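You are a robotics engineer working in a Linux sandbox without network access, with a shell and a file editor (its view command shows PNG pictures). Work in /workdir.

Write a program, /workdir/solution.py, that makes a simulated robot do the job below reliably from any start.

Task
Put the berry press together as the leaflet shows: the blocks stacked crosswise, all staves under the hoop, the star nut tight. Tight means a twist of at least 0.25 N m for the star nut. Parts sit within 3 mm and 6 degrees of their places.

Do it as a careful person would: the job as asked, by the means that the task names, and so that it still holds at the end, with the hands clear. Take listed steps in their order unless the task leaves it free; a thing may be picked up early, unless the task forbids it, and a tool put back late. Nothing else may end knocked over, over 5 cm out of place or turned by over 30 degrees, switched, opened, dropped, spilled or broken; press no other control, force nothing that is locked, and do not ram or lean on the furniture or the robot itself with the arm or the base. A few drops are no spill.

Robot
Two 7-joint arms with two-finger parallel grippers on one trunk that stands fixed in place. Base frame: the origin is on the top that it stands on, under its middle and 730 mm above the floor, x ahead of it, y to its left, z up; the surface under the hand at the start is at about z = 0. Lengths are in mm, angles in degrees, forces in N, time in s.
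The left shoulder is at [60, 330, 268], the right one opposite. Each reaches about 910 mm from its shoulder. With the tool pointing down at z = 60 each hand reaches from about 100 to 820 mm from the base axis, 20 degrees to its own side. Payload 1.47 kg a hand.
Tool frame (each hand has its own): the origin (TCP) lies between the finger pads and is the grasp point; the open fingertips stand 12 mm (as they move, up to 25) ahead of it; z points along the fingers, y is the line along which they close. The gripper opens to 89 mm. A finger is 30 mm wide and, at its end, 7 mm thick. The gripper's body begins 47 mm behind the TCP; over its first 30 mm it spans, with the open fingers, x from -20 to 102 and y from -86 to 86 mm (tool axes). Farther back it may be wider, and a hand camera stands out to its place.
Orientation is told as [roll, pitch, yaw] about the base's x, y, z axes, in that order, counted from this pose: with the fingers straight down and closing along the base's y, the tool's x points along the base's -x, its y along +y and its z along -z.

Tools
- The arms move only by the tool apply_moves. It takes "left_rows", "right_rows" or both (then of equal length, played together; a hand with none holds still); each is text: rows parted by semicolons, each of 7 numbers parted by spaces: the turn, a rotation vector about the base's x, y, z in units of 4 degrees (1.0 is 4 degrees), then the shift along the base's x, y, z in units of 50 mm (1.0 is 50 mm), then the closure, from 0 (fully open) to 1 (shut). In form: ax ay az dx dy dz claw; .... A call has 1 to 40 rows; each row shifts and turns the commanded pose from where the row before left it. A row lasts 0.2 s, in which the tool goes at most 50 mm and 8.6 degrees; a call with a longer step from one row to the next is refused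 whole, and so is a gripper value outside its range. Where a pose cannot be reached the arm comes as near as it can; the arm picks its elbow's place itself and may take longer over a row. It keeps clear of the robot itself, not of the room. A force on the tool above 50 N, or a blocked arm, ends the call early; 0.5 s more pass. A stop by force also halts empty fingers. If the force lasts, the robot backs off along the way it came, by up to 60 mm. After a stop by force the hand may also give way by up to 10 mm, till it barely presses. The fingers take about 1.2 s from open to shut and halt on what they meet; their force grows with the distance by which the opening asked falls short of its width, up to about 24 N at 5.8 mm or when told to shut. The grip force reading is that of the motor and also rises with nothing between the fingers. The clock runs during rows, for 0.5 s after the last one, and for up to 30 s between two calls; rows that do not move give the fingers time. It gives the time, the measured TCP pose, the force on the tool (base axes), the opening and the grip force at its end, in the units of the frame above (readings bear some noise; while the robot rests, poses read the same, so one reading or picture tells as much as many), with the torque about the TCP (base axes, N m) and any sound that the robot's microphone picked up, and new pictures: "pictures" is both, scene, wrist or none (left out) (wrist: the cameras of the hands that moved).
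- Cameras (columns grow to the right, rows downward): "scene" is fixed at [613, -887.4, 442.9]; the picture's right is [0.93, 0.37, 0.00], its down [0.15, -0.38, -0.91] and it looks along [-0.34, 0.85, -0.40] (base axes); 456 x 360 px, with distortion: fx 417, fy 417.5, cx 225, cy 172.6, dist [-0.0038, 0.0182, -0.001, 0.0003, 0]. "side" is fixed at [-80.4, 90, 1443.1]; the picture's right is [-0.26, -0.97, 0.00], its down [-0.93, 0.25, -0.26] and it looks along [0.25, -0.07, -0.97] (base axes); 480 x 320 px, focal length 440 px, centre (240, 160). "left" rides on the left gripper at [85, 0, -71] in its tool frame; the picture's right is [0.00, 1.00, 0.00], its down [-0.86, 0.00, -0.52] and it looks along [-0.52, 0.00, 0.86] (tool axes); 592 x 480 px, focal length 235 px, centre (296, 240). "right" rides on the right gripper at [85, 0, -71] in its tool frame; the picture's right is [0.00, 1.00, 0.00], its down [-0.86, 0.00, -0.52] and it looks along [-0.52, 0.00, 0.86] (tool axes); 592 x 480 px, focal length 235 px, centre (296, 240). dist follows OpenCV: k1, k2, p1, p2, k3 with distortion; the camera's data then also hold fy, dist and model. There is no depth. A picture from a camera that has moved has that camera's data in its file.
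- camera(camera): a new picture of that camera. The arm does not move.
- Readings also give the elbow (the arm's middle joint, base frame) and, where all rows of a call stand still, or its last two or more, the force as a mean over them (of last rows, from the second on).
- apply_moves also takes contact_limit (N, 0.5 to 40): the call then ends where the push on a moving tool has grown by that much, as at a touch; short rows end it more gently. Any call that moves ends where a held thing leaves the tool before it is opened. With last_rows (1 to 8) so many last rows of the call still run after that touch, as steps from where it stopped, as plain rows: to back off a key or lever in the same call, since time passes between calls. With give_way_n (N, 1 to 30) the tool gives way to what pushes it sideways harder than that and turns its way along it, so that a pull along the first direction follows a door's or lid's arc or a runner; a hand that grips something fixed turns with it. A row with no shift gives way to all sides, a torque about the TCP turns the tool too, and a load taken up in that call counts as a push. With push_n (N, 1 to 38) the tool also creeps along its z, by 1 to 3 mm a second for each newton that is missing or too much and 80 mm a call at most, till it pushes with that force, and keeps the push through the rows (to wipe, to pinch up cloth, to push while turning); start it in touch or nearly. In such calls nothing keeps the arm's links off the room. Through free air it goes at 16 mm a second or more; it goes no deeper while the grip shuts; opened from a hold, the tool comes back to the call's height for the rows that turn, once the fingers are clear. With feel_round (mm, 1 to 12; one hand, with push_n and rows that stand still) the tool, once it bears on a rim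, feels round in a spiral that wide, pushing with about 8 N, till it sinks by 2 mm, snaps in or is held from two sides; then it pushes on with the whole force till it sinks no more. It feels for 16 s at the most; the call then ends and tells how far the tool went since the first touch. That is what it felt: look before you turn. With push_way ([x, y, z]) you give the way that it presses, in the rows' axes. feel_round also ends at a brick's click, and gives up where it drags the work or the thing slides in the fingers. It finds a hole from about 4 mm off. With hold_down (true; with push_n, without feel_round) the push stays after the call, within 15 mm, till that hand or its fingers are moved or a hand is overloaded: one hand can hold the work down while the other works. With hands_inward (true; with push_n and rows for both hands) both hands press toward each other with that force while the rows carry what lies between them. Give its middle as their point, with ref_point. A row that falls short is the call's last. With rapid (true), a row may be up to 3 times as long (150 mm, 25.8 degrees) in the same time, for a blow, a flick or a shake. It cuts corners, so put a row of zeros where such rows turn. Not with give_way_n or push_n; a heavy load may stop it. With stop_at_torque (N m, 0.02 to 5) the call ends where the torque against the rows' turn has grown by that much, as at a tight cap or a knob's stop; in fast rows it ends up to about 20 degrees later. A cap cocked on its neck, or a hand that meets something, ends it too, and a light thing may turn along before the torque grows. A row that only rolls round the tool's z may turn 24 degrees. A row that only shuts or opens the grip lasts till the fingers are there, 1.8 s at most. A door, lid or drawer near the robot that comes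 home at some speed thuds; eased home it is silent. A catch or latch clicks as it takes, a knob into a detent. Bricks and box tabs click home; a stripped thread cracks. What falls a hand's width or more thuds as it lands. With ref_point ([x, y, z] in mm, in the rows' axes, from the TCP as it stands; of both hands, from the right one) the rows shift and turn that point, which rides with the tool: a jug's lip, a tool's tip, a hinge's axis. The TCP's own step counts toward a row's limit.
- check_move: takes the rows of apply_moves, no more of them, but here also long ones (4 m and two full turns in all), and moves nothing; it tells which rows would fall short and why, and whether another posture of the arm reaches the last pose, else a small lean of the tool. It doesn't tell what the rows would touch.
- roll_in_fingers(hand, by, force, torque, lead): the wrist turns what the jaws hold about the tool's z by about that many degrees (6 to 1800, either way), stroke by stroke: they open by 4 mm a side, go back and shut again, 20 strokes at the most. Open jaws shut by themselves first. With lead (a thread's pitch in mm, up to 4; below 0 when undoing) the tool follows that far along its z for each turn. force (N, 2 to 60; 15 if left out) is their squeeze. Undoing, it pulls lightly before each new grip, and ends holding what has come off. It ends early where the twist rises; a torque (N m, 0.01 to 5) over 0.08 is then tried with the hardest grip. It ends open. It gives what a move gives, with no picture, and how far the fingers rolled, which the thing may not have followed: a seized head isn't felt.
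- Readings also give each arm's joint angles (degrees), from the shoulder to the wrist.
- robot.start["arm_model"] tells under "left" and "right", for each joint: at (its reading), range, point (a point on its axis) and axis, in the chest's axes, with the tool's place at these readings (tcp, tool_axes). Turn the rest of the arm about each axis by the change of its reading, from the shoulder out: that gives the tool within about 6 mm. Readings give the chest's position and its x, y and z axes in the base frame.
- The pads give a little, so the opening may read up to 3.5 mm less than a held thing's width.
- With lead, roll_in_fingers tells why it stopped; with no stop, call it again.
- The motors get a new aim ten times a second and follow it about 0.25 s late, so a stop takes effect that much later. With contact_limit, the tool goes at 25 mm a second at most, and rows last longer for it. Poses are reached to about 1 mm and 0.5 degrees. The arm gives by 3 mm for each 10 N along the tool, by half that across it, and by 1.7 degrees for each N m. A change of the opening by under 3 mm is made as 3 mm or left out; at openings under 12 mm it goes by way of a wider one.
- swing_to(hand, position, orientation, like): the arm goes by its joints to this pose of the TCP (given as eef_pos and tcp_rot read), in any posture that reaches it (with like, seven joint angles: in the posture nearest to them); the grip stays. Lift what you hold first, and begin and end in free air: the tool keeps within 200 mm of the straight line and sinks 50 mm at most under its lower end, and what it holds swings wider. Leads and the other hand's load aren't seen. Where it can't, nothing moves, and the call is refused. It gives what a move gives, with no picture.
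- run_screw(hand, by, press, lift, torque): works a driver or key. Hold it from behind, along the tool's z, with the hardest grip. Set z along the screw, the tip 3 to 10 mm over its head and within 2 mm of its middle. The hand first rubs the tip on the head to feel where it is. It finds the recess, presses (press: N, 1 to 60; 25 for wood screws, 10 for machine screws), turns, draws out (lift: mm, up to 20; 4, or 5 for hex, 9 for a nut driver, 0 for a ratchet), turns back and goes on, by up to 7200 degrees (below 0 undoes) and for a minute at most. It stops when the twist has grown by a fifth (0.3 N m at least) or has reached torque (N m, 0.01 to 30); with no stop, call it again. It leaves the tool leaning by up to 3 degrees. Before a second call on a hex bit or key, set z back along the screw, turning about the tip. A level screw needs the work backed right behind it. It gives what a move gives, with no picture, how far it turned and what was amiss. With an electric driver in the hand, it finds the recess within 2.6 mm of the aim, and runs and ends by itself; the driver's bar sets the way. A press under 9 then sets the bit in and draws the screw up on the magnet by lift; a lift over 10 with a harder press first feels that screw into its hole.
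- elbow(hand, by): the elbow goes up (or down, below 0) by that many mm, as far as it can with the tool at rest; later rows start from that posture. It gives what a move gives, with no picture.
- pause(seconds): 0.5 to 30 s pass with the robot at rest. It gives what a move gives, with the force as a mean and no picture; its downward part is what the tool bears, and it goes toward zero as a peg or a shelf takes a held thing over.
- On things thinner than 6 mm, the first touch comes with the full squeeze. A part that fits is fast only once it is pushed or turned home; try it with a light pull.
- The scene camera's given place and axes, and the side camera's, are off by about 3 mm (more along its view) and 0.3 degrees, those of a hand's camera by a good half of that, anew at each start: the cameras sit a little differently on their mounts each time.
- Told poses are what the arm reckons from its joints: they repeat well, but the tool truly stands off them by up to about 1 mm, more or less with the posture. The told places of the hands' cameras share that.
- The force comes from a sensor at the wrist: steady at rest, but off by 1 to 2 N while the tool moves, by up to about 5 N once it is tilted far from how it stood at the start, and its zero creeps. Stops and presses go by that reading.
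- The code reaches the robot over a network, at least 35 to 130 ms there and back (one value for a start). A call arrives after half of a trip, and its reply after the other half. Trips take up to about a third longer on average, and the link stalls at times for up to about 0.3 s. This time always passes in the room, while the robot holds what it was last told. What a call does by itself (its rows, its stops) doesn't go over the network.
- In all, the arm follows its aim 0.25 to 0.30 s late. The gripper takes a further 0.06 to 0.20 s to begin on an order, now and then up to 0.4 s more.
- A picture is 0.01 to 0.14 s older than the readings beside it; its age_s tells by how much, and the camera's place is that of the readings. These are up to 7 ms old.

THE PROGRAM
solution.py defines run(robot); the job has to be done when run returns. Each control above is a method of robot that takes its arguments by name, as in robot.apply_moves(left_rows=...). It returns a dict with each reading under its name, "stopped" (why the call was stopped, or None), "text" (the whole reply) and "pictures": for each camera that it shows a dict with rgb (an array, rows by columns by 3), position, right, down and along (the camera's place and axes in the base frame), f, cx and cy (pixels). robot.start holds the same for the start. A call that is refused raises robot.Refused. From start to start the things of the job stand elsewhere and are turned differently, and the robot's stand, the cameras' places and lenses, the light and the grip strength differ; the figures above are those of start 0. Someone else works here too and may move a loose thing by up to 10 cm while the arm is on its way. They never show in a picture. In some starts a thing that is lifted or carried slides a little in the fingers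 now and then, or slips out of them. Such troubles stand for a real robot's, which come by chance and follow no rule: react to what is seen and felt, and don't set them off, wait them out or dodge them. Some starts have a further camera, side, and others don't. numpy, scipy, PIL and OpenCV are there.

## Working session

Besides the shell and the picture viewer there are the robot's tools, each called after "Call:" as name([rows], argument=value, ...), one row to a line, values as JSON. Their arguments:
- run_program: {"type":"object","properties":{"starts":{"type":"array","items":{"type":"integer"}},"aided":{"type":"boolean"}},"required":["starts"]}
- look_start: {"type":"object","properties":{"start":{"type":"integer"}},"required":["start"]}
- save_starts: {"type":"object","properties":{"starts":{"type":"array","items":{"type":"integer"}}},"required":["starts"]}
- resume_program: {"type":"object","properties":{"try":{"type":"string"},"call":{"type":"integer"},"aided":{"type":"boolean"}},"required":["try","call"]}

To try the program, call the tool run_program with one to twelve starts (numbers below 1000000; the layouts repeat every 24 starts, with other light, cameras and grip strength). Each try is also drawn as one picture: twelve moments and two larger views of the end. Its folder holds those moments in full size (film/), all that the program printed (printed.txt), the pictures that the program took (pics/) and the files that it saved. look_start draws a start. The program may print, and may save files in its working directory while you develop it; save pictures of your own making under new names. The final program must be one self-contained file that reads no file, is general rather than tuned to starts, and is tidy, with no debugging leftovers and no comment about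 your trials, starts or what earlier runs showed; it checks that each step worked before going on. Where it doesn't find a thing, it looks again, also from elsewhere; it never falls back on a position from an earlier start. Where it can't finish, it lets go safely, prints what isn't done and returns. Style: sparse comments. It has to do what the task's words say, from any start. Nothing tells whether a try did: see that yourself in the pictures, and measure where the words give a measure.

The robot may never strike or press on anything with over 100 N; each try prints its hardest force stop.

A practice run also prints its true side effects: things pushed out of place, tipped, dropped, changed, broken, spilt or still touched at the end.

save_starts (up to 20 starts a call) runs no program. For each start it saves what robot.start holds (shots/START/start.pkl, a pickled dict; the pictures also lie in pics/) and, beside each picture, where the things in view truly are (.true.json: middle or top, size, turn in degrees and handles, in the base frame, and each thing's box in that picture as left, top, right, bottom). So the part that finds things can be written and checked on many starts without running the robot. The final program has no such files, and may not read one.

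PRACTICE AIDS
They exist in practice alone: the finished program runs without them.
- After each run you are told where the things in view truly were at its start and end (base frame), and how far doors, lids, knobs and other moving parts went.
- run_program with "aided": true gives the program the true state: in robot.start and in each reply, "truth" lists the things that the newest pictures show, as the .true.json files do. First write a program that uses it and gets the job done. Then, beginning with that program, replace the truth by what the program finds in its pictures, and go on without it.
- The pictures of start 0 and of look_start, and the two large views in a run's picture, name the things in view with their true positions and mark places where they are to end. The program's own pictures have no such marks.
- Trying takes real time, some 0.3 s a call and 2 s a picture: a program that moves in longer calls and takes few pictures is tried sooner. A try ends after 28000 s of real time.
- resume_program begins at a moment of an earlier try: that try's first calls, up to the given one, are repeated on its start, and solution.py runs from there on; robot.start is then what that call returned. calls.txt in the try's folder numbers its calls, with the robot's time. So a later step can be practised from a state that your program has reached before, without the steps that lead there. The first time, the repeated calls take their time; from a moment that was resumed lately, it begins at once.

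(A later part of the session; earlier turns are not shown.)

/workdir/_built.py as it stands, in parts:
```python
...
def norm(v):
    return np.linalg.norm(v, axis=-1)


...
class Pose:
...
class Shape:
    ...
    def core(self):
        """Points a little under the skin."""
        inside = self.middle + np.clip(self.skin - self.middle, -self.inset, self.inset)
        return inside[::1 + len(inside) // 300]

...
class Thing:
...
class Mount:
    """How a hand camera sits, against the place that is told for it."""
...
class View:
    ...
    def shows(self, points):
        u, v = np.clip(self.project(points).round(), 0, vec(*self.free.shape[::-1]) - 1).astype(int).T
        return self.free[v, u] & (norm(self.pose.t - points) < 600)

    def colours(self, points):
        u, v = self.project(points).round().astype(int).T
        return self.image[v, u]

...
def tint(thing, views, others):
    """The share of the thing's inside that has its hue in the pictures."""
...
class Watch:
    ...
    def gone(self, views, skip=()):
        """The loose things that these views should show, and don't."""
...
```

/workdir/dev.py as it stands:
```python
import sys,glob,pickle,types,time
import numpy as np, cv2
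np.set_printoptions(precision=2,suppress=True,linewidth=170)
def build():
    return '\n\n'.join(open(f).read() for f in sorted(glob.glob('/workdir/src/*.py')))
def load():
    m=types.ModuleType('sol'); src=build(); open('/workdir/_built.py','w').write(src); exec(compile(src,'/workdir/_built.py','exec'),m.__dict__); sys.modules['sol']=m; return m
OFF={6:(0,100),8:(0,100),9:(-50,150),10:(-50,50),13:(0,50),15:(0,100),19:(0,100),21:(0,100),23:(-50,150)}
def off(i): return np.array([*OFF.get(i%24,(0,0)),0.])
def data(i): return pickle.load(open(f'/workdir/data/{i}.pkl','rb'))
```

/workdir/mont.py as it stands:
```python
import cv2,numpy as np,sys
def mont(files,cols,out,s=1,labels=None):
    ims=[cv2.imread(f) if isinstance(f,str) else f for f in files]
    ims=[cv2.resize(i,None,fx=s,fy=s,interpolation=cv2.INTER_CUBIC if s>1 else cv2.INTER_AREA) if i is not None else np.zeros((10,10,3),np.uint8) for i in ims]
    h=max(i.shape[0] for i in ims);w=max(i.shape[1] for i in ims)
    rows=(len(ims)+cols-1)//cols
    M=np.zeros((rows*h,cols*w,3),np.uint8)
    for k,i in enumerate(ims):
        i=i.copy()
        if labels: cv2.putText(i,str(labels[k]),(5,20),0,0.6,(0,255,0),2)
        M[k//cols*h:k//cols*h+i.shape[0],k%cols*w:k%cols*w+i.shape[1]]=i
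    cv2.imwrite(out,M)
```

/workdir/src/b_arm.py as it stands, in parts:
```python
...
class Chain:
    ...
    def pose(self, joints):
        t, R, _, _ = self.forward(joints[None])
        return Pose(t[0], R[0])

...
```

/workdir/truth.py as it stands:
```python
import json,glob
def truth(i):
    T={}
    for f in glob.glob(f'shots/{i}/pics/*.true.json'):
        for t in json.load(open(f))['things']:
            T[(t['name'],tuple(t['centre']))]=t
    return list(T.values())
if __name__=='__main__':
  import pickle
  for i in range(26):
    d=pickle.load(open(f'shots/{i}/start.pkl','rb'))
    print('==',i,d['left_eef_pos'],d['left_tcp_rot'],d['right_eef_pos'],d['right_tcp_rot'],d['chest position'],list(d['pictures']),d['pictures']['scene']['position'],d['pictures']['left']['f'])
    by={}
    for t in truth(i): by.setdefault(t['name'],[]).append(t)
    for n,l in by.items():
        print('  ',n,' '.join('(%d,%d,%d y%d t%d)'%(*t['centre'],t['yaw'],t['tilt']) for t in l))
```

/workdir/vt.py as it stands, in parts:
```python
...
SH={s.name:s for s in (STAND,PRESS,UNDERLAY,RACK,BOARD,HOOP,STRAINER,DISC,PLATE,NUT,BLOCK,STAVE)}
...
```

Call:
run_program(starts=[0,1], aided=true)

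```text
start 0: the program ran to its end; ended at 573 s after 390 calls; force stops 0; side effects: none; picture: runs/022_start0/film.png
truly, at the start (base frame, mm): round strainer middle [360.0, 110.0, 18.0], turned -90.0 degrees; half pressing plate middle [391.0, 260.0, 16.0], turned -90.0 degrees; half pressing plate middle [287.0, 314.0, 16.0], turned -15.0 degrees; press block middle [190.0, 344.0, 21.0], turned 106.0 degrees; press block middle [154.0, 72.0, 18.0], turned -163.0 degrees; press block middle [152.0, -274.0, 18.0], turned -5.0 degrees; press block middle [158.0, -414.0, 18.0], turned 37.0 degrees; red thrust disc middle [377.0, -260.0, 13.0], turned 7.0 degrees; basket stave middle [553.0, 81.0, 10.0], turned -94.0 degrees; basket stave middle [466.0, 19.0, 58.0], turned -119.0 degrees; basket stave middle [537.0, 248.0, 50.0], turned 159.0 degrees; basket stave middle [542.0, 160.0, 50.0], turned 17.0 degrees; basket stave middle [434.0, 364.0, 50.0], turned 122.0 degrees; basket stave middle [504.0, -102.0, 58.0], turned 34.0 degrees; basket stave middle [482.0, -152.0, 58.0], turned -26.0 degrees; basket stave middle [548.0, -265.0, 6.0], turned -26.0 degrees
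truly, at the end (base frame, mm): round strainer middle [340.0, -75.0, 46.0], turned 127.0 degrees; half pressing plate middle [315.0, -76.0, 48.0], turned 90.0 degrees; half pressing plate middle [365.0, -76.0, 48.0], turned -90.0 degrees; press block middle [190.0, 344.0, 21.0], turned 106.0 degrees; press block middle [341.0, -97.0, 69.0], turned -180.0 degrees; press block middle [152.0, -274.0, 18.0], turned -5.0 degrees; press block middle [158.0, -414.0, 18.0], turned 37.0 degrees; red thrust disc middle [377.0, -260.0, 13.0], turned 7.0 degrees; basket stave middle [553.0, 81.0, 10.0], turned -94.0 degrees; basket stave middle [466.0, 19.0, 58.0], turned -119.0 degrees; basket stave middle [537.0, 248.0, 50.0], turned 159.0 degrees; basket stave middle [542.0, 160.0, 50.0], turned 17.0 degrees; basket stave middle [434.0, 364.0, 50.0], turned 122.0 degrees; basket stave middle [504.0, -102.0, 58.0], turned 34.0 degrees; basket stave middle [482.0, -152.0, 58.0], turned -26.0 degrees; basket stave middle [548.0, -265.0, 6.0], turned -26.0 degrees
Stopped: no clear way for the right arm. Not done: lower blocks, upper blocks, thrust disc, staves, hoop, star nut

start 1: the program ran to its end; ended at 502 s after 374 calls; force stops 0; side effects: none; picture: runs/022_start1/film.png
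truly, at the start (base frame, mm): round strainer middle [337.0, 94.0, 18.0], turned -85.0 degrees; half pressing plate middle [391.0, 260.0, 16.0], turned -90.0 degrees; half pressing plate middle [302.0, 281.0, 16.0], turned 80.0 degrees; press block middle [215.0, 315.0, 21.0], turned -61.0 degrees; press block middle [194.0, 94.0, 21.0], turned 124.0 degrees; press block middle [94.0, -155.0, 13.0], turned -152.0 degrees; press block middle [220.0, -395.0, 21.0], turned -90.0 degrees; red thrust disc middle [390.0, -245.0, 13.0], turned -90.0 degrees; basket stave middle [494.0, -51.0, 58.0], turned 4.0 degrees; basket stave middle [557.0, 112.0, 10.0], turned 114.0 degrees; basket stave middle [569.0, 165.0, 16.0], turned -179.0 degrees; basket stave middle [542.0, 208.0, 50.0], turned 178.0 degrees; basket stave middle [540.0, 348.0, 50.0], turned 7.0 degrees; basket stave middle [470.0, -235.0, 58.0], turned -90.0 degrees; basket stave middle [464.0, -182.0, 58.0], turned 119.0 degrees; basket stave middle [508.0, -369.0, 58.0], turned 46.0 degrees
truly, at the end (base frame, mm): round strainer middle [341.0, -75.0, 46.0], turned 144.0 degrees; half pressing plate middle [366.0, -75.0, 48.0], turned -89.0 degrees; half pressing plate middle [315.0, -74.0, 48.0], turned 90.0 degrees; press block middle [215.0, 315.0, 21.0], turned -61.0 degrees; press block middle [340.0, -97.0, 69.0], turned -180.0 degrees; press block middle [94.0, -155.0, 13.0], turned -152.0 degrees; press block middle [220.0, -395.0, 21.0], turned -90.0 degrees; red thrust disc middle [390.0, -245.0, 13.0], turned -90.0 degrees; basket stave middle [494.0, -51.0, 58.0], turned 4.0 degrees; basket stave middle [557.0, 112.0, 10.0], turned 114.0 degrees; basket stave middle [569.0, 165.0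, 16.0], turned -179.0 degrees; basket stave middle [542.0, 208.0, 50.0], turned 178.0 degrees; basket stave middle [540.0, 348.0, 50.0], turned 7.0 degrees; basket stave middle [470.0, -235.0, 58.0], turned -90.0 degrees; basket stave middle [464.0, -182.0, 58.0], turned 119.0 degrees; basket stave middle [508.0, -369.0, 58.0], turned 46.0 degrees
Stopped: no clear way for the left arm. Not done: lower blocks, upper blocks, thrust disc, staves, hoop, star nut
```

```bash
cd /workdir; grep -v '^.\{15\}       \.' runs/022_start0/log.txt | cut -c1-230 | head -120
```

```text
  60    55   42    CHECK right hand would fall short: row 1 (row 1: the arm would meet the robot's body; short by 25.0 mm and 4.0 degrees; another posture of the arm reaches the last pose)
  70    70   51    CHECK right hand would fall short: row 1 (row 1: joint 2, 7 at its end (1 is at the shoulder); short by 5.0 mm and 7.0 degrees; another posture of the arm reaches the last pose)
  84    97   68    CHECK left hand would fall short: row 1 (row 1: joint 7 at its end (1 is at the shoulder); short by 72.0 mm and 13.0 degrees; another posture of the arm reaches the last pose)
  97   111   78    CHECK left hand would fall short: row 1 (row 1: joint 1, 7 at its end (1 is at the shoulder); short by 8.0 mm and 10.0 degrees; another posture of the arm reaches the last pose)
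 109   133  117 SURVEY  ['(-0.8 0.7 1.5 -3.7 0.4 1.3)', '(0.6 1.3 -1.6 1.8 -1.9 -0.6)'] missing []
 109   133  117      base (328.4 -75.6 75.7) y-0.0 t0.1 sc0.71 
 109   133  117      mat (345.8 -75.4 8.0) y-0.0 t0.0 sc0.66 
 109   133  117      rack (470.4 -343.5 17.7) y90.0 t0.0 sc0.88L 
 109   133  117      rack (470.8 192.6 18.0) y90.0 t0.0 sc0.82L 
 109   133  117      leaflet (671.8 -104.9 136.1) y-94.7 t60.2 sc0.81 
 109   133  117      hoop (359.4 -392.6 17.4) y-0.0 t0.0 sc0.89L 
 109   133  117      strainer (360.8 109.5 17.4) y0.0 t0.0 sc0.75L ERR(0.8 -0.5 -0.6) true y-90.0 t0
 109   133  117      thrust disc (377.5 -260.6 12.8) y0.0 t0.0 sc0.88L ERR(0.5 -0.6 -0.2) true y7.0 t0
 109   133  117      half plate (391.7 259.9 15.8) y-89.9 t0.0 sc0.84L ERR(0.7 -0.1 -0.2) true y-90.0 t0
 109   133  117      half plate (287.9 313.9 15.7) y-14.6 t0.0 sc0.79L ERR(0.9 -0.1 -0.3) true y-15.0 t0
 109   133  117      star nut (282.0 -263.7 31.8) y-2.1 t3.2 sc0.47 
 109   133  117      block (155.0 71.2 17.4) y-163.1 t7.3 sc0.81 ERR(1.0 -0.8 -0.6) true y-163.0 t7
 109   133  117      block (158.5 -414.3 17.1) y-143.7 t7.9 sc0.75 ERR(0.5 -0.3 -0.9) true y37.0 t8
 109   133  117      block (152.8 -274.4 17.4) y174.8 t7.2 sc0.77 ERR(0.8 -0.4 -0.6) true y-5.0 t7
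 109   133  117      block (190.3 343.4 21.0) y105.6 t0.0 sc0.70L ERR(0.3 -0.6 -0.0) true y106.0 t0
 109   133  117      stave (482.9 -152.8 57.8) y-25.7 t0.0 sc0.77L ERR(0.9 -0.8 -0.2) true y-26.0 t0
 109   133  117      stave (466.9 18.1 57.9) y61.7 t180.0 sc0.75L ERR(0.9 -0.9 -0.1) true y-119.0 t0
 109   133  117      stave (504.4 -102.7 57.9) y-145.2 t0.0 sc0.75L ERR(0.4 -0.7 -0.1) true y34.0 t0
 109   133  117      stave (548.2 -265.5 5.8) y153.5 t90.0 sc0.77L ERR(0.2 -0.5 -0.2) true y-26.0 t90
 109   133  117      stave (499.4 -353.7 57.9) y-74.8 t180.0 sc0.70L 
 109   133  117      stave (553.4 80.5 9.5) y-94.4 t85.0 sc0.76 ERR(0.4 -0.5 -0.5) true y-94.0 t95
 109   133  117      stave (470.2 -451.1 58.0) y90.6 t0.0 sc0.70L 
 109   133  117      stave (543.0 159.6 49.8) y-164.0 t180.0 sc0.70L ERR(1.0 -0.4 -0.2) true y17.0 t0
 109   133  117      stave (538.8 247.5 50.0) y159.8 t0.0 sc0.71L ERR(1.8 -0.5 -0.0) true y159.0 t0
 109   133  117      stave (434.8 364.2 50.1) y121.4 t0.8 sc0.67 ERR(0.8 0.2 0.1) true y122.0 t0
 109   133  117 PLAN strainer 0.1s strainer (360.8 109.5 17.4) y0.0 t0.0 sc0.75L left final to (340.4 -75.5 40.3) gap 20.4 5.5 cost 3.4 0.0 4.0 w 21 op 43 33 tilt 30 29
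 112   165  133   GONE ['block (155.0 71.2 17.4) y-163.1 t7.3 sc0.81']
 112   165  133 TROUBLE could not make out or take hold of: block
 112   165  133 FIND [array([154.97,  71.23,  17.39])]
 123   179  142 SURVEY  ['(-0.8 0.7 1.5 -3.7 0.4 1.3)', '(0.6 1.3 -1.6 1.8 -1.9 -0.6)'] missing []
 123   179  142 PLAN strainer 0.1s strainer (360.7 109.5 17.4) y-165.0 t0.0 sc0.75L left final to (340.4 -75.5 40.3) gap 20.4 5.5 cost 3.4 0.0 4.0 w 21 op 43 33 tilt 30 29
 130   192  150    refine strainer (360.0 109.7 18.7) y-165.0 t0.0 sc0.79L moved (-0.7 0.2 1.3) 0.0 ERR(-0.0 -0.3 0.7) true y-90.0 t0 
 136   207  169    load strainer (339.9 -76.1 194.4) y60.0 t0.7 sc0.69L in hand (1.2 0.2 1.6) (0.0 -0.3 0.0) ERR(-0.1 -1.1 1.4) true y128.0 t1
 139   210  172    load strainer (340.0 -75.7 149.6) y59.9 t0.6 sc0.58L in hand (0.1 0.2 -0.4) (0.0 0.0 0.0) ERR(0.0 -1.7 0.6) true y128.0 t0
 139   210  172    press moved (-0.5 -0.2 0.0) 0.20 
 143   230  196   LOWER True calls 3 height 0.6 side (0.0 0.0)
 146   234  199    refine strainer (340.5 -75.8 46.7) y60.1 t1.1 sc0.63 moved (-0.1 0.1 0.9) 1.1 ERR(0.5 -0.8 0.7) true y127.0 t0 
 146   234  199    press moved (0.3 0.1 0.0) 0.21 
 146   234  199   CHECK strainer (340.5 -75.8 46.7) y60.1 t1.1 sc0.63 seated (0.9 1.1) ERR(0.5 -0.8 0.7) true y127.0 t0 
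 146   234  200 PLAN half plates 0.2s half plate (287.9 313.9 15.7) y-14.6 t0.0 sc0.79L left final to (340.2 -75.7 48.7) gap 11.8 5.6 cost 1.8 3.0 2.8 w 48.3 op 70.3 60.3 tilt 11 12
 153   247  207    refine half plate (286.4 313.3 15.3) y-14.8 t0.0 sc0.51L moved (-1.6 -0.6 -0.4) 0.2 ERR(-0.6 -0.7 -0.7) true y-15.0 t0 
 158   259  219    load half plate (366.5 -74.6 193.5) y-89.9 t1.0 sc0.59L in hand (0.4 0.1 0.4) (-0.0 -0.7 -0.1) ERR(-0.5 0.4 -1.5) true y-90.0 t0
 161   266  225    load half plate (365.3 -76.1 71.0) y-89.9 t0.2 sc0.52L in hand (0.0 -0.1 -0.1) (0.1 0.2 0.0) ERR(-0.7 -0.1 -2.0) true y-90.0 t0
 161   266  225    press moved (-0.9 -0.2 0.0) 0.29 
 163   271  233   LOWER True calls 1 height 1.0 side (0.0 0.0)
 166   275  239    refine half plate (364.0 -76.3 47.6) y-88.6 t2.3 sc0.57 moved (-1.6 -0.2 0.3) 2.7 ERR(-1.0 -0.3 -0.4) true y-89.0 t0 
 166   275  239    press moved (-0.2 -0.3 -0.0) 0.03 
 166   275  239   CHECK half plate (364.0 -76.3 47.6) y-88.6 t2.3 sc0.57 seated (1.0 2.5) ERR(-1.0 -0.3 -0.4) true y-89.0 t0 
 166   275  239 PLAN half plates 0.1s half plate (391.7 259.9 15.8) y-89.9 t0.0 sc0.84L left final to (339.2 -76.2 48.7) gap 17.2 1.2 cost 0.8 0.0 19.2 w 48.3 op 70.3 60.3 tilt 0 0
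 173   287  247    refine half plate (390.9 259.6 15.4) y-90.3 t0.0 sc0.65L moved (-0.8 -0.2 -0.4) 0.3 ERR(-0.1 -0.4 -0.6) true y-90.0 t0 
 178   302  263    load half plate (312.7 -77.1 191.9) y89.8 t0.6 sc0.57L in hand (-1.1 -1.0 0.4) (-0.2 -0.5 -0.2) ERR(-0.3 -1.1 -1.1) true y90.0 t1
 178   302  263   GONE ['star nut (282.0 -263.7 31.8) y-2.1 t3.2 sc0.47', 'stave (553.4 80.5 9.5) y-94.4 t85.0 sc0.76']
 178   302  263 TROUBLE could not make out or take hold of: star nut, stave
 179   303  264   REPLAN put 0
 181   306  268    load half plate (304.6 133.9 192.5) y-29.8 t0.6 sc0.64L in hand (-0.7 1.2 0.4) (0.2 0.4 0.0) ERR(-0.4 -0.1 -0.5) true y-29.0 t1
 184   314  276    load half plate (307.0 134.1 28.2) y-29.7 t0.2 sc0.54L in hand (0.5 0.0 -0.6) (-0.1 -0.3 -0.5) ERR(-0.0 -0.9 -0.8) true y-30.0 t0
 186   318  281   LOWER True calls 1 height -1.1 side (0.0 0.0)
 189   322  285    refine half plate (305.4 134.0 15.9) y-29.7 t0.5 sc0.61 moved (0.1 -0.7 -0.0) 0.7 ERR(0.4 -1.0 -0.1) true y-30.0 t0 
 191   324  286    refine half plate (303.7 134.4 13.7) y-29.9 t2.0 sc0.62 moved (-2.0 0.5 -2.0) 1.6 ERR(-1.3 -0.6 -2.3) true y-30.0 t0 
 191   324  286   CHECK half plate (303.3 134.6 13.0) y-30.0 t2.3 sc0.62 aside  ERR(-1.7 -0.4 -3.0) true y-30.0 t0 
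 191   324  286 FIND [array([ 282.02, -263.65,   31.79]), array([553.4 ,  80.47,   9.54])]
 229   359  313 SURVEY  ['(-0.8 0.7 1.5 -3.7 0.4 1.3)', '(0.6 1.3 -1.6 1.8 -1.9 -0.6)'] missing []
 229   359  313 PLAN half plates 0.1s half plate (303.3 134.6 13.0) y-30.0 t2.3 sc0.62 right final to (339.2 -76.2 48.7) gap 30.0 3.0 cost 1.5 0.0 8.9 w 48.3 op 70.3 60.3 tilt 2 0
 235   374  322    refine half plate (305.8 135.0 15.5) y-30.2 t0.4 sc0.71 moved (2.8 0.4 2.1) 2.7 ERR(0.8 -0.0 -0.5) true y-30.0 t0 
 240   388  338    load half plate (313.6 -76.4 191.8) y90.0 t0.3 sc0.62 in hand (0.1 0.2 0.9) (0.4 -0.1 0.2) ERR(0.6 -0.4 -1.2) true y90.0 t0
 243   394  344    load half plate (313.0 -76.4 70.8) y89.9 t0.3 sc0.55 in hand (-0.1 0.2 -0.5) (-0.1 0.1 0.1) ERR(0.0 0.6 -1.2) true y90.0 t1
 243   394  344    press moved (1.5 0.9 0.0) 0.11 
 245   395  346    load half plate (315.1 -75.4 71.1) y90.1 t0.5 sc0.48 in hand (0.3 -0.3 0.0) (0.1 -0.1 0.3) ERR(0.1 -0.4 -0.9) true y90.0 t0
 245   395  346    press moved (0.2 -0.3 0.0) 0.02 
 246   400  353   LOWER True calls 1 height 6.9 side (0.0 0.0)
 249   404  358    refine half plate (315.7 -75.7 46.7) y90.4 t0.7 sc0.58 moved (-0.1 -0.3 -0.8) 0.5 ERR(0.7 0.3 -1.3) true y90.0 t0 
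 249   404  358    press moved (0.1 0.1 0.0) 0.13 
 249   404  358   CHECK half plate (315.7 -75.7 46.7) y90.4 t0.7 sc0.58 seated (1.2 0.8) ERR(0.7 0.3 -1.3) true y90.0 t0 
 249   404  365 PLAN lower blocks 6.3s block (155.0 71.2 17.4) y-163.1 t7.3 sc0.81 right final to (340.9 -54.5 71.2) gap 11.9 12.7 cost 4.4 1.5 2.5 w 74 op 89.0 86 tilt 18 14
 256   422  376    refine block (154.7 72.6 17.8) y17.1 t7.7 sc0.77 moved (-0.3 1.4 0.4) 0.6 ERR(0.7 0.6 -0.2) true y-163.0 t7 
 259   432  383 TROUBLE the right hand did not get through
 260   432  384   REPLAN put 0
 262   434  386    load block (226.9 95.0 198.5) y-30.1 t0.6 sc0.62 in hand (0.5 0.5 -0.4) (-0.1 0.8 -0.0) ERR(0.9 1.0 0.5) true y149.0 t0
 265   441  394    load block (225.0 94.7 32.1) y-29.9 t0.2 sc0.58 in hand (0.1 0.0 -0.1) (0.0 -0.3 -0.1) ERR(1.0 0.7 0.1) true y150.0 t1
 268   447  402   LOWER True calls 2 height 0.3 side (0.0 0.0)
 271   450  406    refine block (226.4 94.8 21.6) y-30.3 t0.8 sc0.60 moved (0.1 -0.6 0.4) 1.0 ERR(1.4 0.8 0.6) true y150.0 t0 
 273   452  407    refine block (226.4 94.8 21.6) y-30.0 t1.1 sc0.68 moved (-0.1 0.1 -0.0) 0.4 ERR(1.4 0.8 0.6) true y150.0 t0 
 273   452  407   CHECK block (226.1 94.3 21.1) y-30.4 t0.0 sc0.67L aside  ERR(1.1 0.3 0.1) true y150.0 t0 
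 273   452  408 PLAN lower blocks 1.0s block (226.1 94.3 21.1) y-30.4 t0.0 sc0.67L right final to (341.0 -96.5 71.2) gap 14.9 4.1 cost 0.8 1.5 4.2 w 74 op 89.0 86 tilt 0 0
 279   462  414    refine block (226.2 94.7 21.8) y-30.3 t0.0 sc0.74L moved (0.1 0.4 0.8) 0.1 ERR(1.2 0.7 0.8) true y150.0 t0 
 284   473  427    load block (341.7 -97.6 196.9) y0.0 t2.5 sc0.55L in hand (-0.4 0.2 0.7) (-0.1 2.3 -0.0) ERR(0.7 0.4 -0.1) true y-180.0 t0
 287   478  433    load block (340.6 -95.0 79.1) y0.0 t0.4 sc0.32L in hand (0.6 0.2 -0.1) (-0.0 0.0 0.0) ERR(0.6 1.0 0.1) true y-180.0 t2
 287   478  433    press moved (0.1 0.8 0.0) 0.15 
 289   482  438   LOWER True calls 1 height 1.3 side (0.0 0.0)
 292   486  442    refine block (341.8 -96.6 68.7) y0.0 t0.4 sc0.43 moved (0.1 -1.0 0.1) 0.4 ERR(0.8 0.4 -0.3) true y-180.0 t0 
 292   486  442    press moved (-0.1 -0.0 0.0) 0.02 
 292   486  442   CHECK block (341.8 -96.6 68.7) y0.0 t0.4 sc0.43 seated (1.3 0.4) ERR(0.8 0.4 -0.3) true y-180.0 t0 
 292   486  445 PLAN lower blocks 2.8s block (190.3 343.4 21.0) y105.6 t0.0 sc0.70L right final to (340.9 -53.8 71.2) gap 9.7 4.0 cost 2.0 2.0 5.7 w 22 op 44 29 tilt 0 0
 294   490  447    REFUSED swing_to it found no way there; nothing moved
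 296   493  449    REFUSED swing_to it found no way there; nothing moved
 298   494  449    REFUSED swing_to it found no way there; nothing moved
 300   496  450    REFUSED swing_to it found no way there; nothing moved
 300   496  450 TROUBLE no clear way for the right arm
 300   496  453 PLAN lower blocks 2.8s block (190.3 343.4 21.0) y-74.4 t0.0 sc0.70L right final to (340.9 -53.8 71.2) gap 9.7 4.0 cost 2.0 2.0 5.7 w 22 op 44 29 tilt 0 0
 301   496  454    REFUSED swing_to it found no way there; nothing moved
 302   496  454    REFUSED swing_to it found no way there; nothing moved
 304   500  455    REFUSED swing_to it found no way there; nothing moved
 305   500  455    REFUSED swing_to it found no way there; nothing moved
 305   500  455 TROUBLE no clear way for the right arm
 305   500  458 PLAN lower blocks 2.8s block (190.3 343.4 21.0) y-74.4 t0.0 sc0.70L right final to (340.9 -53.8 71.2) gap 9.7 4.0 cost 2.0 2.0 5.7 w 22 op 44 29 tilt 0 0
 306   500  460    REFUSED swing_to it found no way there; nothing moved
 307   500  460    REFUSED swing_to it found no way there; nothing moved
 308   500  460    REFUSED swing_to it found no way there; nothing moved
 309   500  460    REFUSED swing_to it found no way there; nothing moved
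 309   500  460 TROUBLE no clear way for the right arm
 309   500  463 PLAN lower blocks 2.8s block (190.3 343.4 21.0) y-74.4 t0.0 sc0.70L right final to (340.9 -53.8 71.2) gap 9.7 4.0 cost 2.0 2.0 5.7 w 22 op 44 29 tilt 0 0
 310   500  464    REFUSED swing_to it found no way there; nothing moved
 311   500  465    REFUSED swing_to it found no way there; nothing moved
 312   500  465    REFUSED swing_to it found no way there; nothing moved
 313   500  465    REFUSED swing_to it found no way there; nothing moved
```

```bash
cd /workdir && awk '$1>=107 && $1<=113 || $1>=124 && $1<=167 || $1>=250 && $1<=260 || $1>=293 && $1<=300' runs/022_start0/log.txt | grep '^.\{15\}       \.\|REFUSED' | cut -c1-190; python -c "
from mont import mont
import glob
f=sorted(glob.glob('runs/022_start*/ov/*gone.jpg'));print(f);mont(f[:4],2,'v/a.png',0.6)"; grep -h "GONE\|TROUBLE\|CHECK [lr]" runs/022_start1/log.txt | cut -c1-220 | head -12
```

```text
 108   133   92       . apply l (326.1 -51.0 276.8) (0.1 2.9 -60.1) F (-0.3 0.0 -0.3) op 88.9 j7 -155 
 110   163  131       . swing l (351.4 107.2 218.9) (0.0 30.1 -164.9) F (-0.4 0.1 -0.1) op 88.9 j7 85 
 111   165  132       . apply l (351.3 107.2 218.9) (0.0 30.1 -164.9) F (-0.4 0.2 0.0) op 43.7 j7 85 
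 124   182  143       . swing r (269.9 -470.2 350.3) (0.0 -0.1 79.9) F (0.2 -0.2 -0.2) op 88.9 j7 66 
 125   185  145       . swing l (351.5 106.5 218.6) (0.0 30.1 -165.0) F (-0.1 0.1 -0.1) op 88.9 j7 85 
 126   186  146       . apply l (351.6 106.8 218.5) (0.1 30.0 -164.9) F (0.0 0.3 -0.1) op 42.6 j7 85 
 129   192  149       . apply l (351.2 106.8 91.9) (0.1 30.1 -164.8) F (-0.2 0.4 -0.3) op 42.6 j7 110 
 131   196  152       . apply l (350.8 107.5 42.5) (0.1 30.1 -164.8) F (0.2 0.2 -0.1) op 42.6 j7 128 
 132   198  155       . apply l (350.8 107.3 42.5) (0.2 30.1 -164.8) F (0.3 0.0 0.0) op 20.5 j7 128 
 133   201  160       . apply l (350.4 107.0 218.6) (0.1 30.0 -164.9) F (-0.2 0.5 -1.4) op 19.4 j7 84 
 134   204  164       . swing l (335.6 33.4 254.3) (0.2 5.5 128.3) F (-0.4 0.2 -1.3) op 19.4 j7 -6 
 135   207  168       . swing l (345.6 -66.4 219.0) (-0.3 29.9 59.9) F (0.0 -0.3 -1.3) op 19.4 j7 -98 
 138   210  172       . apply l (346.4 -66.3 173.8) (0.9 30.3 60.5) F (-0.1 -0.1 -1.2) op 19.4 j7 -102 
 140   211  173       . apply l (345.7 -66.5 175.1) (0.1 30.2 60.1) F (-0.1 -0.2 -1.0) op 19.4 j7 -102 
 141   219  182       . apply l (345.9 -66.2 126.5) (0.1 30.2 60.1) F (0.1 -0.3 -0.9) op 19.4 j7 -108 
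 142   228  192       . apply l (346.0 -66.5 78.1) (0.1 30.2 60.2) F (0.1 -0.2 -0.9) op 19.4 j7 -115 
 143   230  196       . apply l (346.5 -66.5 70.6) (0.1 30.3 60.2) F (0.4 0.0 0.3) op 19.4 j7 -116 stopped in row 10 (left hand): TOUCH
 144   232  197       . apply l (346.5 -66.5 70.5) (0.1 30.3 60.2) F (0.4 0.0 0.2) op 33.1 j7 -116 
 145   234  199       . apply l (346.3 -66.3 120.7) (0.1 30.2 60.2) F (0.1 0.0 -0.1) op 33.1 j7 -109 
 147   236  201       . apply l (345.7 -65.9 213.9) (0.1 30.2 60.2) F (0.0 -0.1 0.0) op 33.1 j7 -98 
 148   239  202       . swing l (319.4 305.9 218.1) (0.1 -11.8 165.2) F (-0.1 -0.2 -0.3) op 33.1 j7 -8 
 149   241  203       . apply l (319.9 304.8 218.1) (0.0 -11.8 165.1) F (-0.1 0.0 -0.2) op 69.9 j7 -8 
 152   247  206       . apply l (319.6 304.8 90.6) (0.0 -11.9 165.2) F (-0.2 0.2 -1.0) op 69.9 j7 -7 
 154   251  209       . apply l (317.9 303.9 39.7) (-0.1 -11.9 165.3) F (-0.3 0.1 -0.1) op 69.9 j7 -6 
 155   253  212       . apply l (318.0 303.7 40.0) (0.0 -11.9 165.2) F (-0.9 0.2 0.5) op 47.1 j7 -6 
 156   256  215       . apply l (317.7 304.0 217.5) (0.1 -11.8 165.1) F (-0.6 0.1 -0.5) op 47.1 j7 -8 
 157   259  218       . swing l (365.9 -107.5 218.5) (0.2 -12.2 90.0) F (-0.2 0.3 -0.7) op 47.1 j7 -30 
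 160   266  225       . apply l (364.6 -108.6 96.4) (-0.1 -11.4 90.1) F (-0.1 0.1 -0.8) op 47.1 j7 -28 
 162   267  226       . apply l (364.5 -108.7 96.0) (-0.1 -11.4 90.1) F (0.1 0.3 -0.6) op 47.1 j7 -28 
 163   271  233       . apply l (364.7 -108.8 74.2) (-0.1 -11.4 90.1) F (-0.8 0.5 0.7) op 47.1 j7 -27 stopped in row 21 (left hand): TOUCH
 164   273  236       . apply l (364.9 -109.1 74.7) (-0.2 -11.4 90.2) F (-0.2 0.2 0.8) op 60.4 j7 -27 
 165   275  238       . apply l (364.8 -108.7 124.5) (-0.1 -11.4 90.1) F (-0.1 0.2 -0.7) op 60.0 j7 -28 
 167   277  240       . apply l (364.4 -108.9 211.9) (-0.1 -11.4 90.0) F (0.1 0.4 -0.6) op 60.0 j7 -29 
 250   411  369       . apply r (316.7 -103.5 210.2) (0.5 -0.6 90.9) F (0.2 0.1 -0.3) op 60.0 j7 128 
 251   415  371       . swing r (145.1 74.6 220.4) (7.0 -17.3 -75.0) F (0.7 -0.6 0.8) op 60.0 j7 -16 
 252   416  371       . apply r (145.3 74.5 220.3) (7.0 -17.3 -75.1) F (0.9 -0.7 0.8) op 88.9 j7 -16 
 255   422  376       . apply r (145.8 74.7 85.4) (7.0 -17.3 -75.1) F (0.7 -0.6 0.6) op 88.9 j7 -10 
 257   426  378       . apply r (150.5 78.0 36.0) (7.6 -17.2 -75.3) F (0.8 -0.6 0.7) op 88.9 j7 -6 
 258   428  380       . apply r (150.6 78.1 36.1) (7.5 -17.1 -75.3) F (1.0 -0.7 0.9) op 74.1 j7 -6 
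 259   432  383       . apply r (144.3 75.9 217.5) (7.6 -17.1 -75.3) F (0.7 -0.6 0.6) op 74.1 j7 -16 
 260   432  384       . apply r (144.3 75.9 216.9) (7.6 -17.1 -75.3) F (0.8 -0.6 0.4) op 74.1 j7 -16 
 293   490  447       . apply r (340.5 -95.5 211.4) (-0.1 -2.6 -90.0) F (-0.1 -0.1 0.2) op 85.9 j7 -49 
 294   490  447    REFUSED swing_to it found no way there; nothing moved
 295   493  448       . swing r (335.0 130.3 253.1) (-0.2 -0.9 -82.3) F (0.1 -0.1 0.1) op 85.9 j7 -38 
 296   493  449    REFUSED swing_to it found no way there; nothing moved
 297   494  449       . swing r (283.4 235.3 244.9) (-0.5 -0.5 -78.6) F (0.2 0.0 0.0) op 85.9 j7 -32 
 298   494  449    REFUSED swing_to it found no way there; nothing moved
 299   496  450       . swing r (245.2 280.4 234.0) (-0.3 -0.3 -76.8) F (-0.3 0.1 -0.1) op 85.9 j7 -29 
 300   496  450    REFUSED swing_to it found no way there; nothing moved
['runs/022_start0/ov/0112_gone.jpg', 'runs/022_start0/ov/0178_gone.jpg']
  60    54   43    CHECK right hand would fall short: row 1 (row 1: the arm would meet the robot's body; short by 25.0 mm and 4.0 degrees; another posture of the arm reaches the last pose)
  70    71   53    CHECK right hand would fall short: row 1 (row 1: joint 2, 7 at its end (1 is at the shoulder); short by 5.0 mm and 7.0 degrees; another posture of the arm reaches the last pose)
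  84    98   69    CHECK left hand would fall short: row 1 (row 1: joint 7 at its end (1 is at the shoulder); short by 72.0 mm and 13.0 degrees; another posture of the arm reaches the last pose)
  97   112   79    CHECK left hand would fall short: row 1 (row 1: joint 1, 7 at its end (1 is at the shoulder); short by 8.0 mm and 10.0 degrees; another posture of the arm reaches the last pose)
 119   183  147 TROUBLE the right hand did not get through
 202   335  282 TROUBLE the right arm was stopped on its way
 279   453  392 TROUBLE no clear way for the left arm
 285   458  396 TROUBLE no clear way for the left arm
 289   458  398 TROUBLE no clear way for the left arm
 293   458  400 TROUBLE no clear way for the left arm
 297   458  403 TROUBLE no clear way for the left arm
 301   458  406 TROUBLE no clear way for the left arm
```

View /workdir/v/a.png

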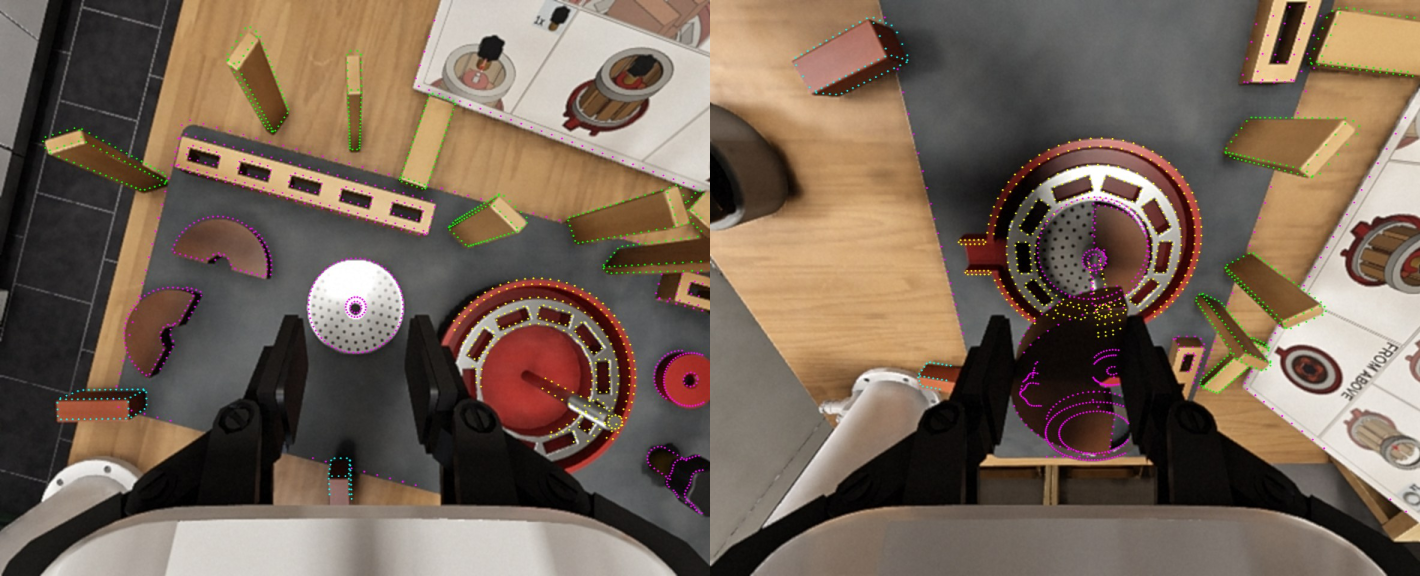

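```bash
cd /workdir && awk '$1>=110 && $1<=121 || $1>=196 && $1<=204 || $1>=272 && $1<=279' runs/022_start1/log.txt | cut -c1-250; cat > rl.py <<'E'
from vt import *
import glob,os
def f1(v): return '('+' '.join('%.1f'%x for x in np.ravel(v))+')'
class FR:
    def __init__(s,st): s.start=st
def state(run,n):
    f=[f for f in sorted(glob.glob(f'runs/{run}/ov/*.state')) if int(os.path.basename(f)[:4])<=n][-1]
    d=pickle.load(open(f,'rb')); J=Job(FR(d['start'])); J.scene.things[:]=[]
    for n,t,R,sc,lv,mv,seat in d['things']:
        k=Thing(SH[n],Pose(t,R),sc); k.level,k.moves=lv,mv; k.seat=STAGES[seat[0][0]].seats[seat[0][1]] if seat else None; J.scene.things.append(k)
    for a,e in zip(J.arms,d['arms']):
        a.mount.error,a.mount.white,a.claw,a.aim,a.width=e['error'],e['white'],e['claw'],Pose(*e['aim']),e['width']
    return J
def view(run,n,J=None):
    d=pickle.load(open(f'runs/{run}/ov/%04d.view'%n,'rb')); t,R=d['told']
    if J: m=J.arms[HANDS.index(d['hand'])].mount
    else: m=Mount(); m.error,m.white=d['error'],d['white']
    v=View(dict(position=t,right=R[:,0],down=R[:,1],along=R[:,2],f=d['f'],cx=d['centre'][0]+.5,cy=d['centre'][1]+.5,rgb=cv2.imdecode(d['jpg'],1)),m,Pose(*d['tool']),d['opening']); v.truth=d['truth']; v.hand=d['hand']; v.n=n
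    return v
def numbers(run): return [int(os.path.basename(f)[:4]) for f in sorted(glob.glob(f'runs/{run}/ov/*.view'))]
def near(J,p,shape=None): return min([t for t in J.scene.things if shape in (None,t.shape)],key=lambda t:norm(t.middle-p))
E
python - <<'E'
from rl import *
for n,p in ((112,(155,71,17)),(178,(553,80,9))):
    J=state('022_start0',n); v=view('022_start0',n); t=near(J,p); m=fit(t,[v],J.scene.things,NUDGED/3,(3,2,2)); print(m.score,m.coverage,tint(t,[v],J.scene.things),v.mount.white)
    pts=t.pose(t.shape.core[::7]); pts=pts[v.shows(pts)]; print(v.colours(pts)[::4].round())
E
```

```text
 110   164  132       . swing l (270.0 469.7 350.1) (0.2 0.1 -79.9) F (-0.3 -0.5 0.0) op 88.8 j7 66 
 111   168  134       . swing r (342.1 86.2 218.9) (-0.2 30.0 -60.3) F (-0.4 0.5 -0.2) op 88.8 j7 -95 
 112   169  135       . apply r (341.9 85.9 218.5) (-0.2 30.0 -60.3) F (-0.3 0.4 -0.2) op 43.3 j7 -95 
 115   176  139       . apply r (342.0 85.3 91.6) (-0.2 30.0 -60.3) F (-0.4 0.3 -0.3) op 43.3 j7 -107 
 116   176  139    refine strainer (336.3 94.5 18.4) y-60.0 t0.0 sc0.81L moved (-0.8 0.3 1.3) 0.0 ERR(-0.7 0.5 0.4) true y-85.0 t0 
 117   179  141       . apply r (341.2 85.8 42.8) (-0.2 30.0 -60.3) F (-0.3 0.6 -0.1) op 43.3 j7 -113 
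 118   181  144       . apply r (341.2 85.8 42.8) (-0.2 30.0 -60.3) F (-0.4 0.5 0.1) op 19.6 j7 -113 
 119   183  147       . apply r (341.8 85.8 124.0) (-0.1 29.9 -60.3) F (-0.4 0.5 -0.5) op 0.0 j7 -104 stopped in row 9 (right hand): the held thing left the tool
 119   183  147 TROUBLE the right hand did not get through
 120   184  147       . apply r (341.8 85.6 123.6) (-0.2 30.0 -60.3) F (-0.3 0.3 -0.4) op 0.0 j7 -104 
 121   185  148       . apply r (341.7 85.0 213.6) (-0.2 29.9 -60.3) F (-0.5 0.2 -0.3) op 0.0 j7 -96 
 121   185  148 FIND [array([336.76,  94.2 ,  99.24])]
 197   323  269       . apply r (308.3 308.5 90.6) (0.1 -0.2 -100.2) F (0.1 0.2 -0.3) op 69.9 j7 -10 
 198   323  269    refine half plate (301.5 282.1 15.3) y80.0 t0.0 sc0.61L moved (-0.7 0.7 -0.2) 0.1 ERR(-0.5 1.1 -0.7) true y80.0 t0 
 199   327  271       . apply r (307.3 309.6 40.5) (0.1 -0.2 -100.2) F (0.1 0.3 0.0) op 69.9 j7 -10 
 200   330  275       . apply r (307.5 309.7 40.6) (0.1 -0.2 -100.2) F (0.6 0.4 1.8) op 47.4 j7 -10 
 201   333  279       . apply r (306.2 309.7 217.9) (0.1 -0.2 -100.2) F (0.1 0.1 -0.5) op 47.4 j7 -10 
 202   335  282       . swing r (352.8 75.7 260.1) (0.4 0.4 -92.9) F (1.7 -0.3 1.3) op 12.9 j7 -33 stopped (right hand): the held thing left the tool
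 202   335  282    SOUND ['thud']
 202   335  282 TROUBLE the right arm was stopped on its way
 203   336  282       . apply r (352.0 77.7 258.8) (0.3 0.4 -92.7) F (0.0 0.1 -0.1) op 0.0 j7 -33 
 203   336  282 FIND [array([350.04,  49.86, 233.18])]
 204   339  284       . swing r (269.8 -470.3 350.1) (0.1 0.0 80.0) F (-0.1 0.2 -0.3) op 0.0 j7 66 
 272   447  387       . swing r (269.8 -469.6 350.2) (0.0 0.1 79.9) F (0.2 0.2 -0.3) op 85.8 j7 66 
 273   447  388    REFUSED swing_to it found no way there; nothing moved
 274   449  389       . swing l (397.4 163.5 308.4) (-0.3 0.1 -161.0) F (-0.7 -0.8 0.1) op 88.4 j7 45 
 275   449  389    REFUSED swing_to it found no way there; nothing moved
 276   451  390       . swing l (301.4 -31.4 269.5) (0.0 0.0 158.1) F (-0.6 -0.7 0.5) op 88.4 j7 34 
 277   451  390    REFUSED swing_to it found no way there; nothing moved
 278   453  391       . swing l (210.5 -106.0 244.8) (0.1 -0.2 138.1) F (-0.6 -0.2 0.3) op 88.4 j7 29 
 279   453  391    REFUSED swing_to it found no way there; nothing moved
 279   453  392 TROUBLE no clear way for the left arm
 279   453  393 PLAN lower blocks 1.0s block (94.0 -154.7 12.8) y-152.0 t0.0 sc0.78L left final to (339.6 -53.3 71.2) gap 30.0 4.1 cost 1.1 1.5 4.3 w 74 op 89.0 86 tilt 0 0
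0.2830830349243401 0.40789473684210525 1.0 [1.   1.01 1.  ]
[[ 35.  16.  10.]
 [100.  64.  54.]
 [ 23.   6.   2.]]
0.2982636347843115 0.5760869565217391 1.0 [1.   1.01 1.  ]
[[215. 173. 116.]
 [212. 169. 110.]
 [215. 172. 114.]
 [218. 178. 119.]
 [218. 175. 116.]
 [217. 173. 114.]]
```

```bash
cd /workdir && python -c "
from mont import mont
import glob
d='runs/022_start0/ov/'
mont([d+'0284_load.jpg',d+'0287_load.jpg',d+'0292_refine.jpg',d+'0245_load.jpg'],2,'v/a.png',0.7)"; awk '$1>=121 && $1<=271' runs/022_start1/log.txt | grep -v '^.\{15\}       \.' | cut -c1-200
```

```text
 121   185  148 FIND [array([336.76,  94.2 ,  99.24])]
 145   210  170 SURVEY  ['(1.0 -1.0 0.8 -0.6 -1.8 1.3)', '(0.4 1.7 -3.3 1.3 -2.6 1.2)'] missing []
 145   210  170      strainer (336.4 94.2 17.5) y0.0 t0.0 sc0.87L ERR(0.4 0.2 -0.5) true y-81.0 t0
 145   210  170 PLAN strainer 0.1s strainer (336.4 94.2 17.5) y0.0 t0.0 sc0.87L left final to (339.9 -74.6 40.2) gap 11.2 5.5 cost 3.6 0.0 3.9 w 21 op 43 33 tilt 29 29
 152   224  178    refine strainer (336.5 94.7 18.6) y-165.0 t0.0 sc0.88L moved (0.1 0.5 1.1) 0.0 ERR(0.5 0.7 0.6) true y-81.0 t0 
 158   238  193    load strainer (340.8 -74.4 193.7) y60.0 t0.3 sc0.65L in hand (-0.7 -0.3 0.1) (0.1 -0.4 0.1) ERR(-0.2 -0.4 0.7) true y144.0 t0
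 161   241  196    load strainer (339.8 -74.3 149.3) y60.0 t0.4 sc0.61L in hand (0.2 -0.2 0.0) (0.0 -0.1 0.0) ERR(0.8 -0.3 0.3) true y144.0 t0
 161   241  196    press moved (0.5 -0.3 0.0) 0.14 
 165   262  216   LOWER True calls 3 height 0.1 side (0.0 0.0)
 168   266  220    refine strainer (340.7 -75.6 46.1) y60.1 t1.5 sc0.66 moved (0.2 0.1 0.3) 1.5 ERR(-0.3 -0.6 0.1) true y144.0 t0 
 168   266  220    press moved (-0.1 -0.2 0.0) 0.00 
 168   266  220   CHECK strainer (340.7 -75.6 46.1) y60.1 t1.5 sc0.66 seated (0.8 1.5) ERR(-0.3 -0.6 0.1) true y144.0 t0 
 168   266  220 PLAN half plates 0.2s half plate (391.4 260.2 15.6) y-90.1 t0.0 sc0.86L left final to (340.4 -75.0 48.6) gap 17.1 3.0 cost 0.8 0.0 8.3 w 48.3 op 70.3 60.3 tilt 0 0
 175   277  227    refine half plate (391.1 259.9 14.9) y-90.0 t0.0 sc0.67L moved (-0.2 -0.4 -0.6) 0.1 ERR(0.1 -0.1 -1.1) true y-90.0 t0 
 180   289  240    load half plate (367.2 -71.1 192.1) y-86.2 t0.9 sc0.58L in hand (-2.3 -0.3 0.8) (-0.5 -0.5 -3.5) ERR(0.2 0.9 -1.9) true y-86.0 t0
 183   296  247    load half plate (366.1 -76.5 71.1) y-90.2 t0.6 sc0.44L in hand (-0.0 -0.1 -0.3) (0.2 0.5 0.1) ERR(0.1 0.5 -1.9) true y-90.0 t1
 183   296  247    press moved (-0.2 0.1 0.0) 0.03 
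 185   297  249    load half plate (365.8 -75.2 71.2) y-89.8 t0.3 sc0.48L in hand (-0.0 -0.0 0.0) (0.1 0.2 0.1) ERR(-0.2 -0.2 -1.8) true y-89.0 t0
 185   297  249    press moved (-0.2 -0.2 -0.0) 0.05 
 187   303  256   LOWER True calls 1 height 2.0 side (0.0 0.0)
 190   307  260    refine half plate (365.7 -75.1 46.9) y-88.7 t0.2 sc0.53 moved (-0.7 -0.7 -0.7) 1.2 ERR(-0.3 -0.1 -1.1) true y-89.0 t0 
 190   307  260    press moved (-0.0 0.1 -0.0) 0.13 
 190   307  260   CHECK half plate (365.7 -75.1 46.9) y-88.7 t0.2 sc0.53 seated (0.8 1.3) ERR(-0.3 -0.1 -1.1) true y-89.0 t0 
 190   307  260 PLAN half plates 0.1s half plate (302.3 281.4 15.5) y80.0 t0.0 sc0.83L right final to (340.0 -75.0 48.6) gap 17.8 3.0 cost 3.1 0.0 8.2 w 48.3 op 70.3 60.3 tilt 0 0
 198   323  269    refine half plate (301.5 282.1 15.3) y80.0 t0.0 sc0.61L moved (-0.7 0.7 -0.2) 0.1 ERR(-0.5 1.1 -0.7) true y80.0 t0 
 202   335  282    SOUND ['thud']
 202   335  282 TROUBLE the right arm was stopped on its way
 203   336  282 FIND [array([350.04,  49.86, 233.18])]
 231   363  305 SURVEY  ['(1.0 -1.0 0.8 -0.6 -1.8 1.3)', '(0.4 1.7 -3.3 1.3 -2.6 1.2)'] missing []
 231   363  305      half plate (359.1 63.2 15.9) y106.0 t0.0 sc0.76L ERR(0.1 0.2 -0.1) true y106.0 t0
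 231   363  306 PLAN half plates 0.1s half plate (359.1 63.2 15.9) y106.0 t0.0 sc0.76L right final to (340.0 -75.0 48.6) gap 30.0 3.0 cost 0.9 0.0 8.2 w 48.3 op 70.3 60.3 tilt 0 0
 237   378  314    refine half plate (358.3 63.8 15.3) y106.3 t0.0 sc0.71L moved (-0.9 0.6 -0.6) 0.2 ERR(-0.7 0.8 -0.7) true y106.0 t0 
 242   389  326    load half plate (313.5 -75.9 191.9) y90.3 t0.8 sc0.58L in hand (0.1 -0.8 0.6) (-0.2 -0.6 -0.1) ERR(-0.5 0.1 -1.1) true y91.0 t0
 245   395  333    load half plate (313.9 -74.8 70.6) y89.9 t0.3 sc0.47L in hand (-0.3 -0.1 0.2) (0.0 0.1 -0.1) ERR(-0.1 0.2 -1.4) true y90.0 t1
 245   395  333    press moved (-0.4 0.8 0.0) 0.19 
 247   400  339   LOWER True calls 1 height 5.3 side (0.0 0.0)
 250   404  344    refine half plate (314.4 -73.9 46.5) y90.0 t1.5 sc0.55 moved (0.5 -0.0 -0.9) 1.8 ERR(-0.6 0.1 -1.5) true y90.0 t0 
 250   404  344    press moved (-0.0 0.1 0.0) 0.00 
 250   404  344   CHECK half plate (314.4 -73.9 46.5) y90.0 t1.5 sc0.55 seated (1.4 1.6) ERR(-0.6 0.1 -1.5) true y90.0 t0 
 250   404  345 PLAN lower blocks 0.7s block (194.2 94.1 20.7) y123.6 t0.0 sc0.81L right final to (339.5 -95.2 71.1) gap 14.5 4.1 cost 1.0 1.5 4.2 w 74 op 89.0 86 tilt 0 0
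 257   416  353    refine block (194.1 95.1 21.3) y-56.5 t0.0 sc0.78L moved (-0.1 1.0 0.7) 0.1 ERR(0.1 1.1 0.3) true y124.0 t0 
 262   428  367    load block (339.6 -94.8 198.3) y-0.4 t0.2 sc0.56L in hand (0.7 -0.1 0.2) (0.1 -0.0 -0.0) ERR(0.6 1.2 0.3) true y180.0 t0
 265   434  374    load block (339.0 -94.2 78.6) y-0.3 t0.5 sc0.30L in hand (0.6 -0.3 -0.3) (0.1 -0.5 -0.0) ERR(-0.0 1.8 0.6) true y180.0 t0
 265   434  374    press moved (-0.0 -0.0 0.0) 0.11 
 267   438  378   LOWER True calls 1 height 1.1 side (0.0 0.0)
 270   441  383    refine block (339.5 -95.4 69.4) y0.5 t0.6 sc0.50 moved (-0.1 -0.5 0.8) 0.7 ERR(-0.5 1.6 0.4) true y-180.0 t0 
 270   441  383    press moved (0.0 -0.1 0.0) 0.07 
 270   441  383   CHECK block (339.5 -95.4 69.4) y0.5 t0.6 sc0.50 seated (0.8 0.9) ERR(-0.5 1.6 0.4) true y-180.0 t0 
 270   441  384 PLAN lower blocks 1.0s block (94.0 -154.7 12.8) y28.0 t0.0 sc0.78L left final to (339.6 -53.3 71.2) gap 30.0 4.1 cost 1.1 1.5 4.3 w 74 op 89.0 86 tilt 0 0
```

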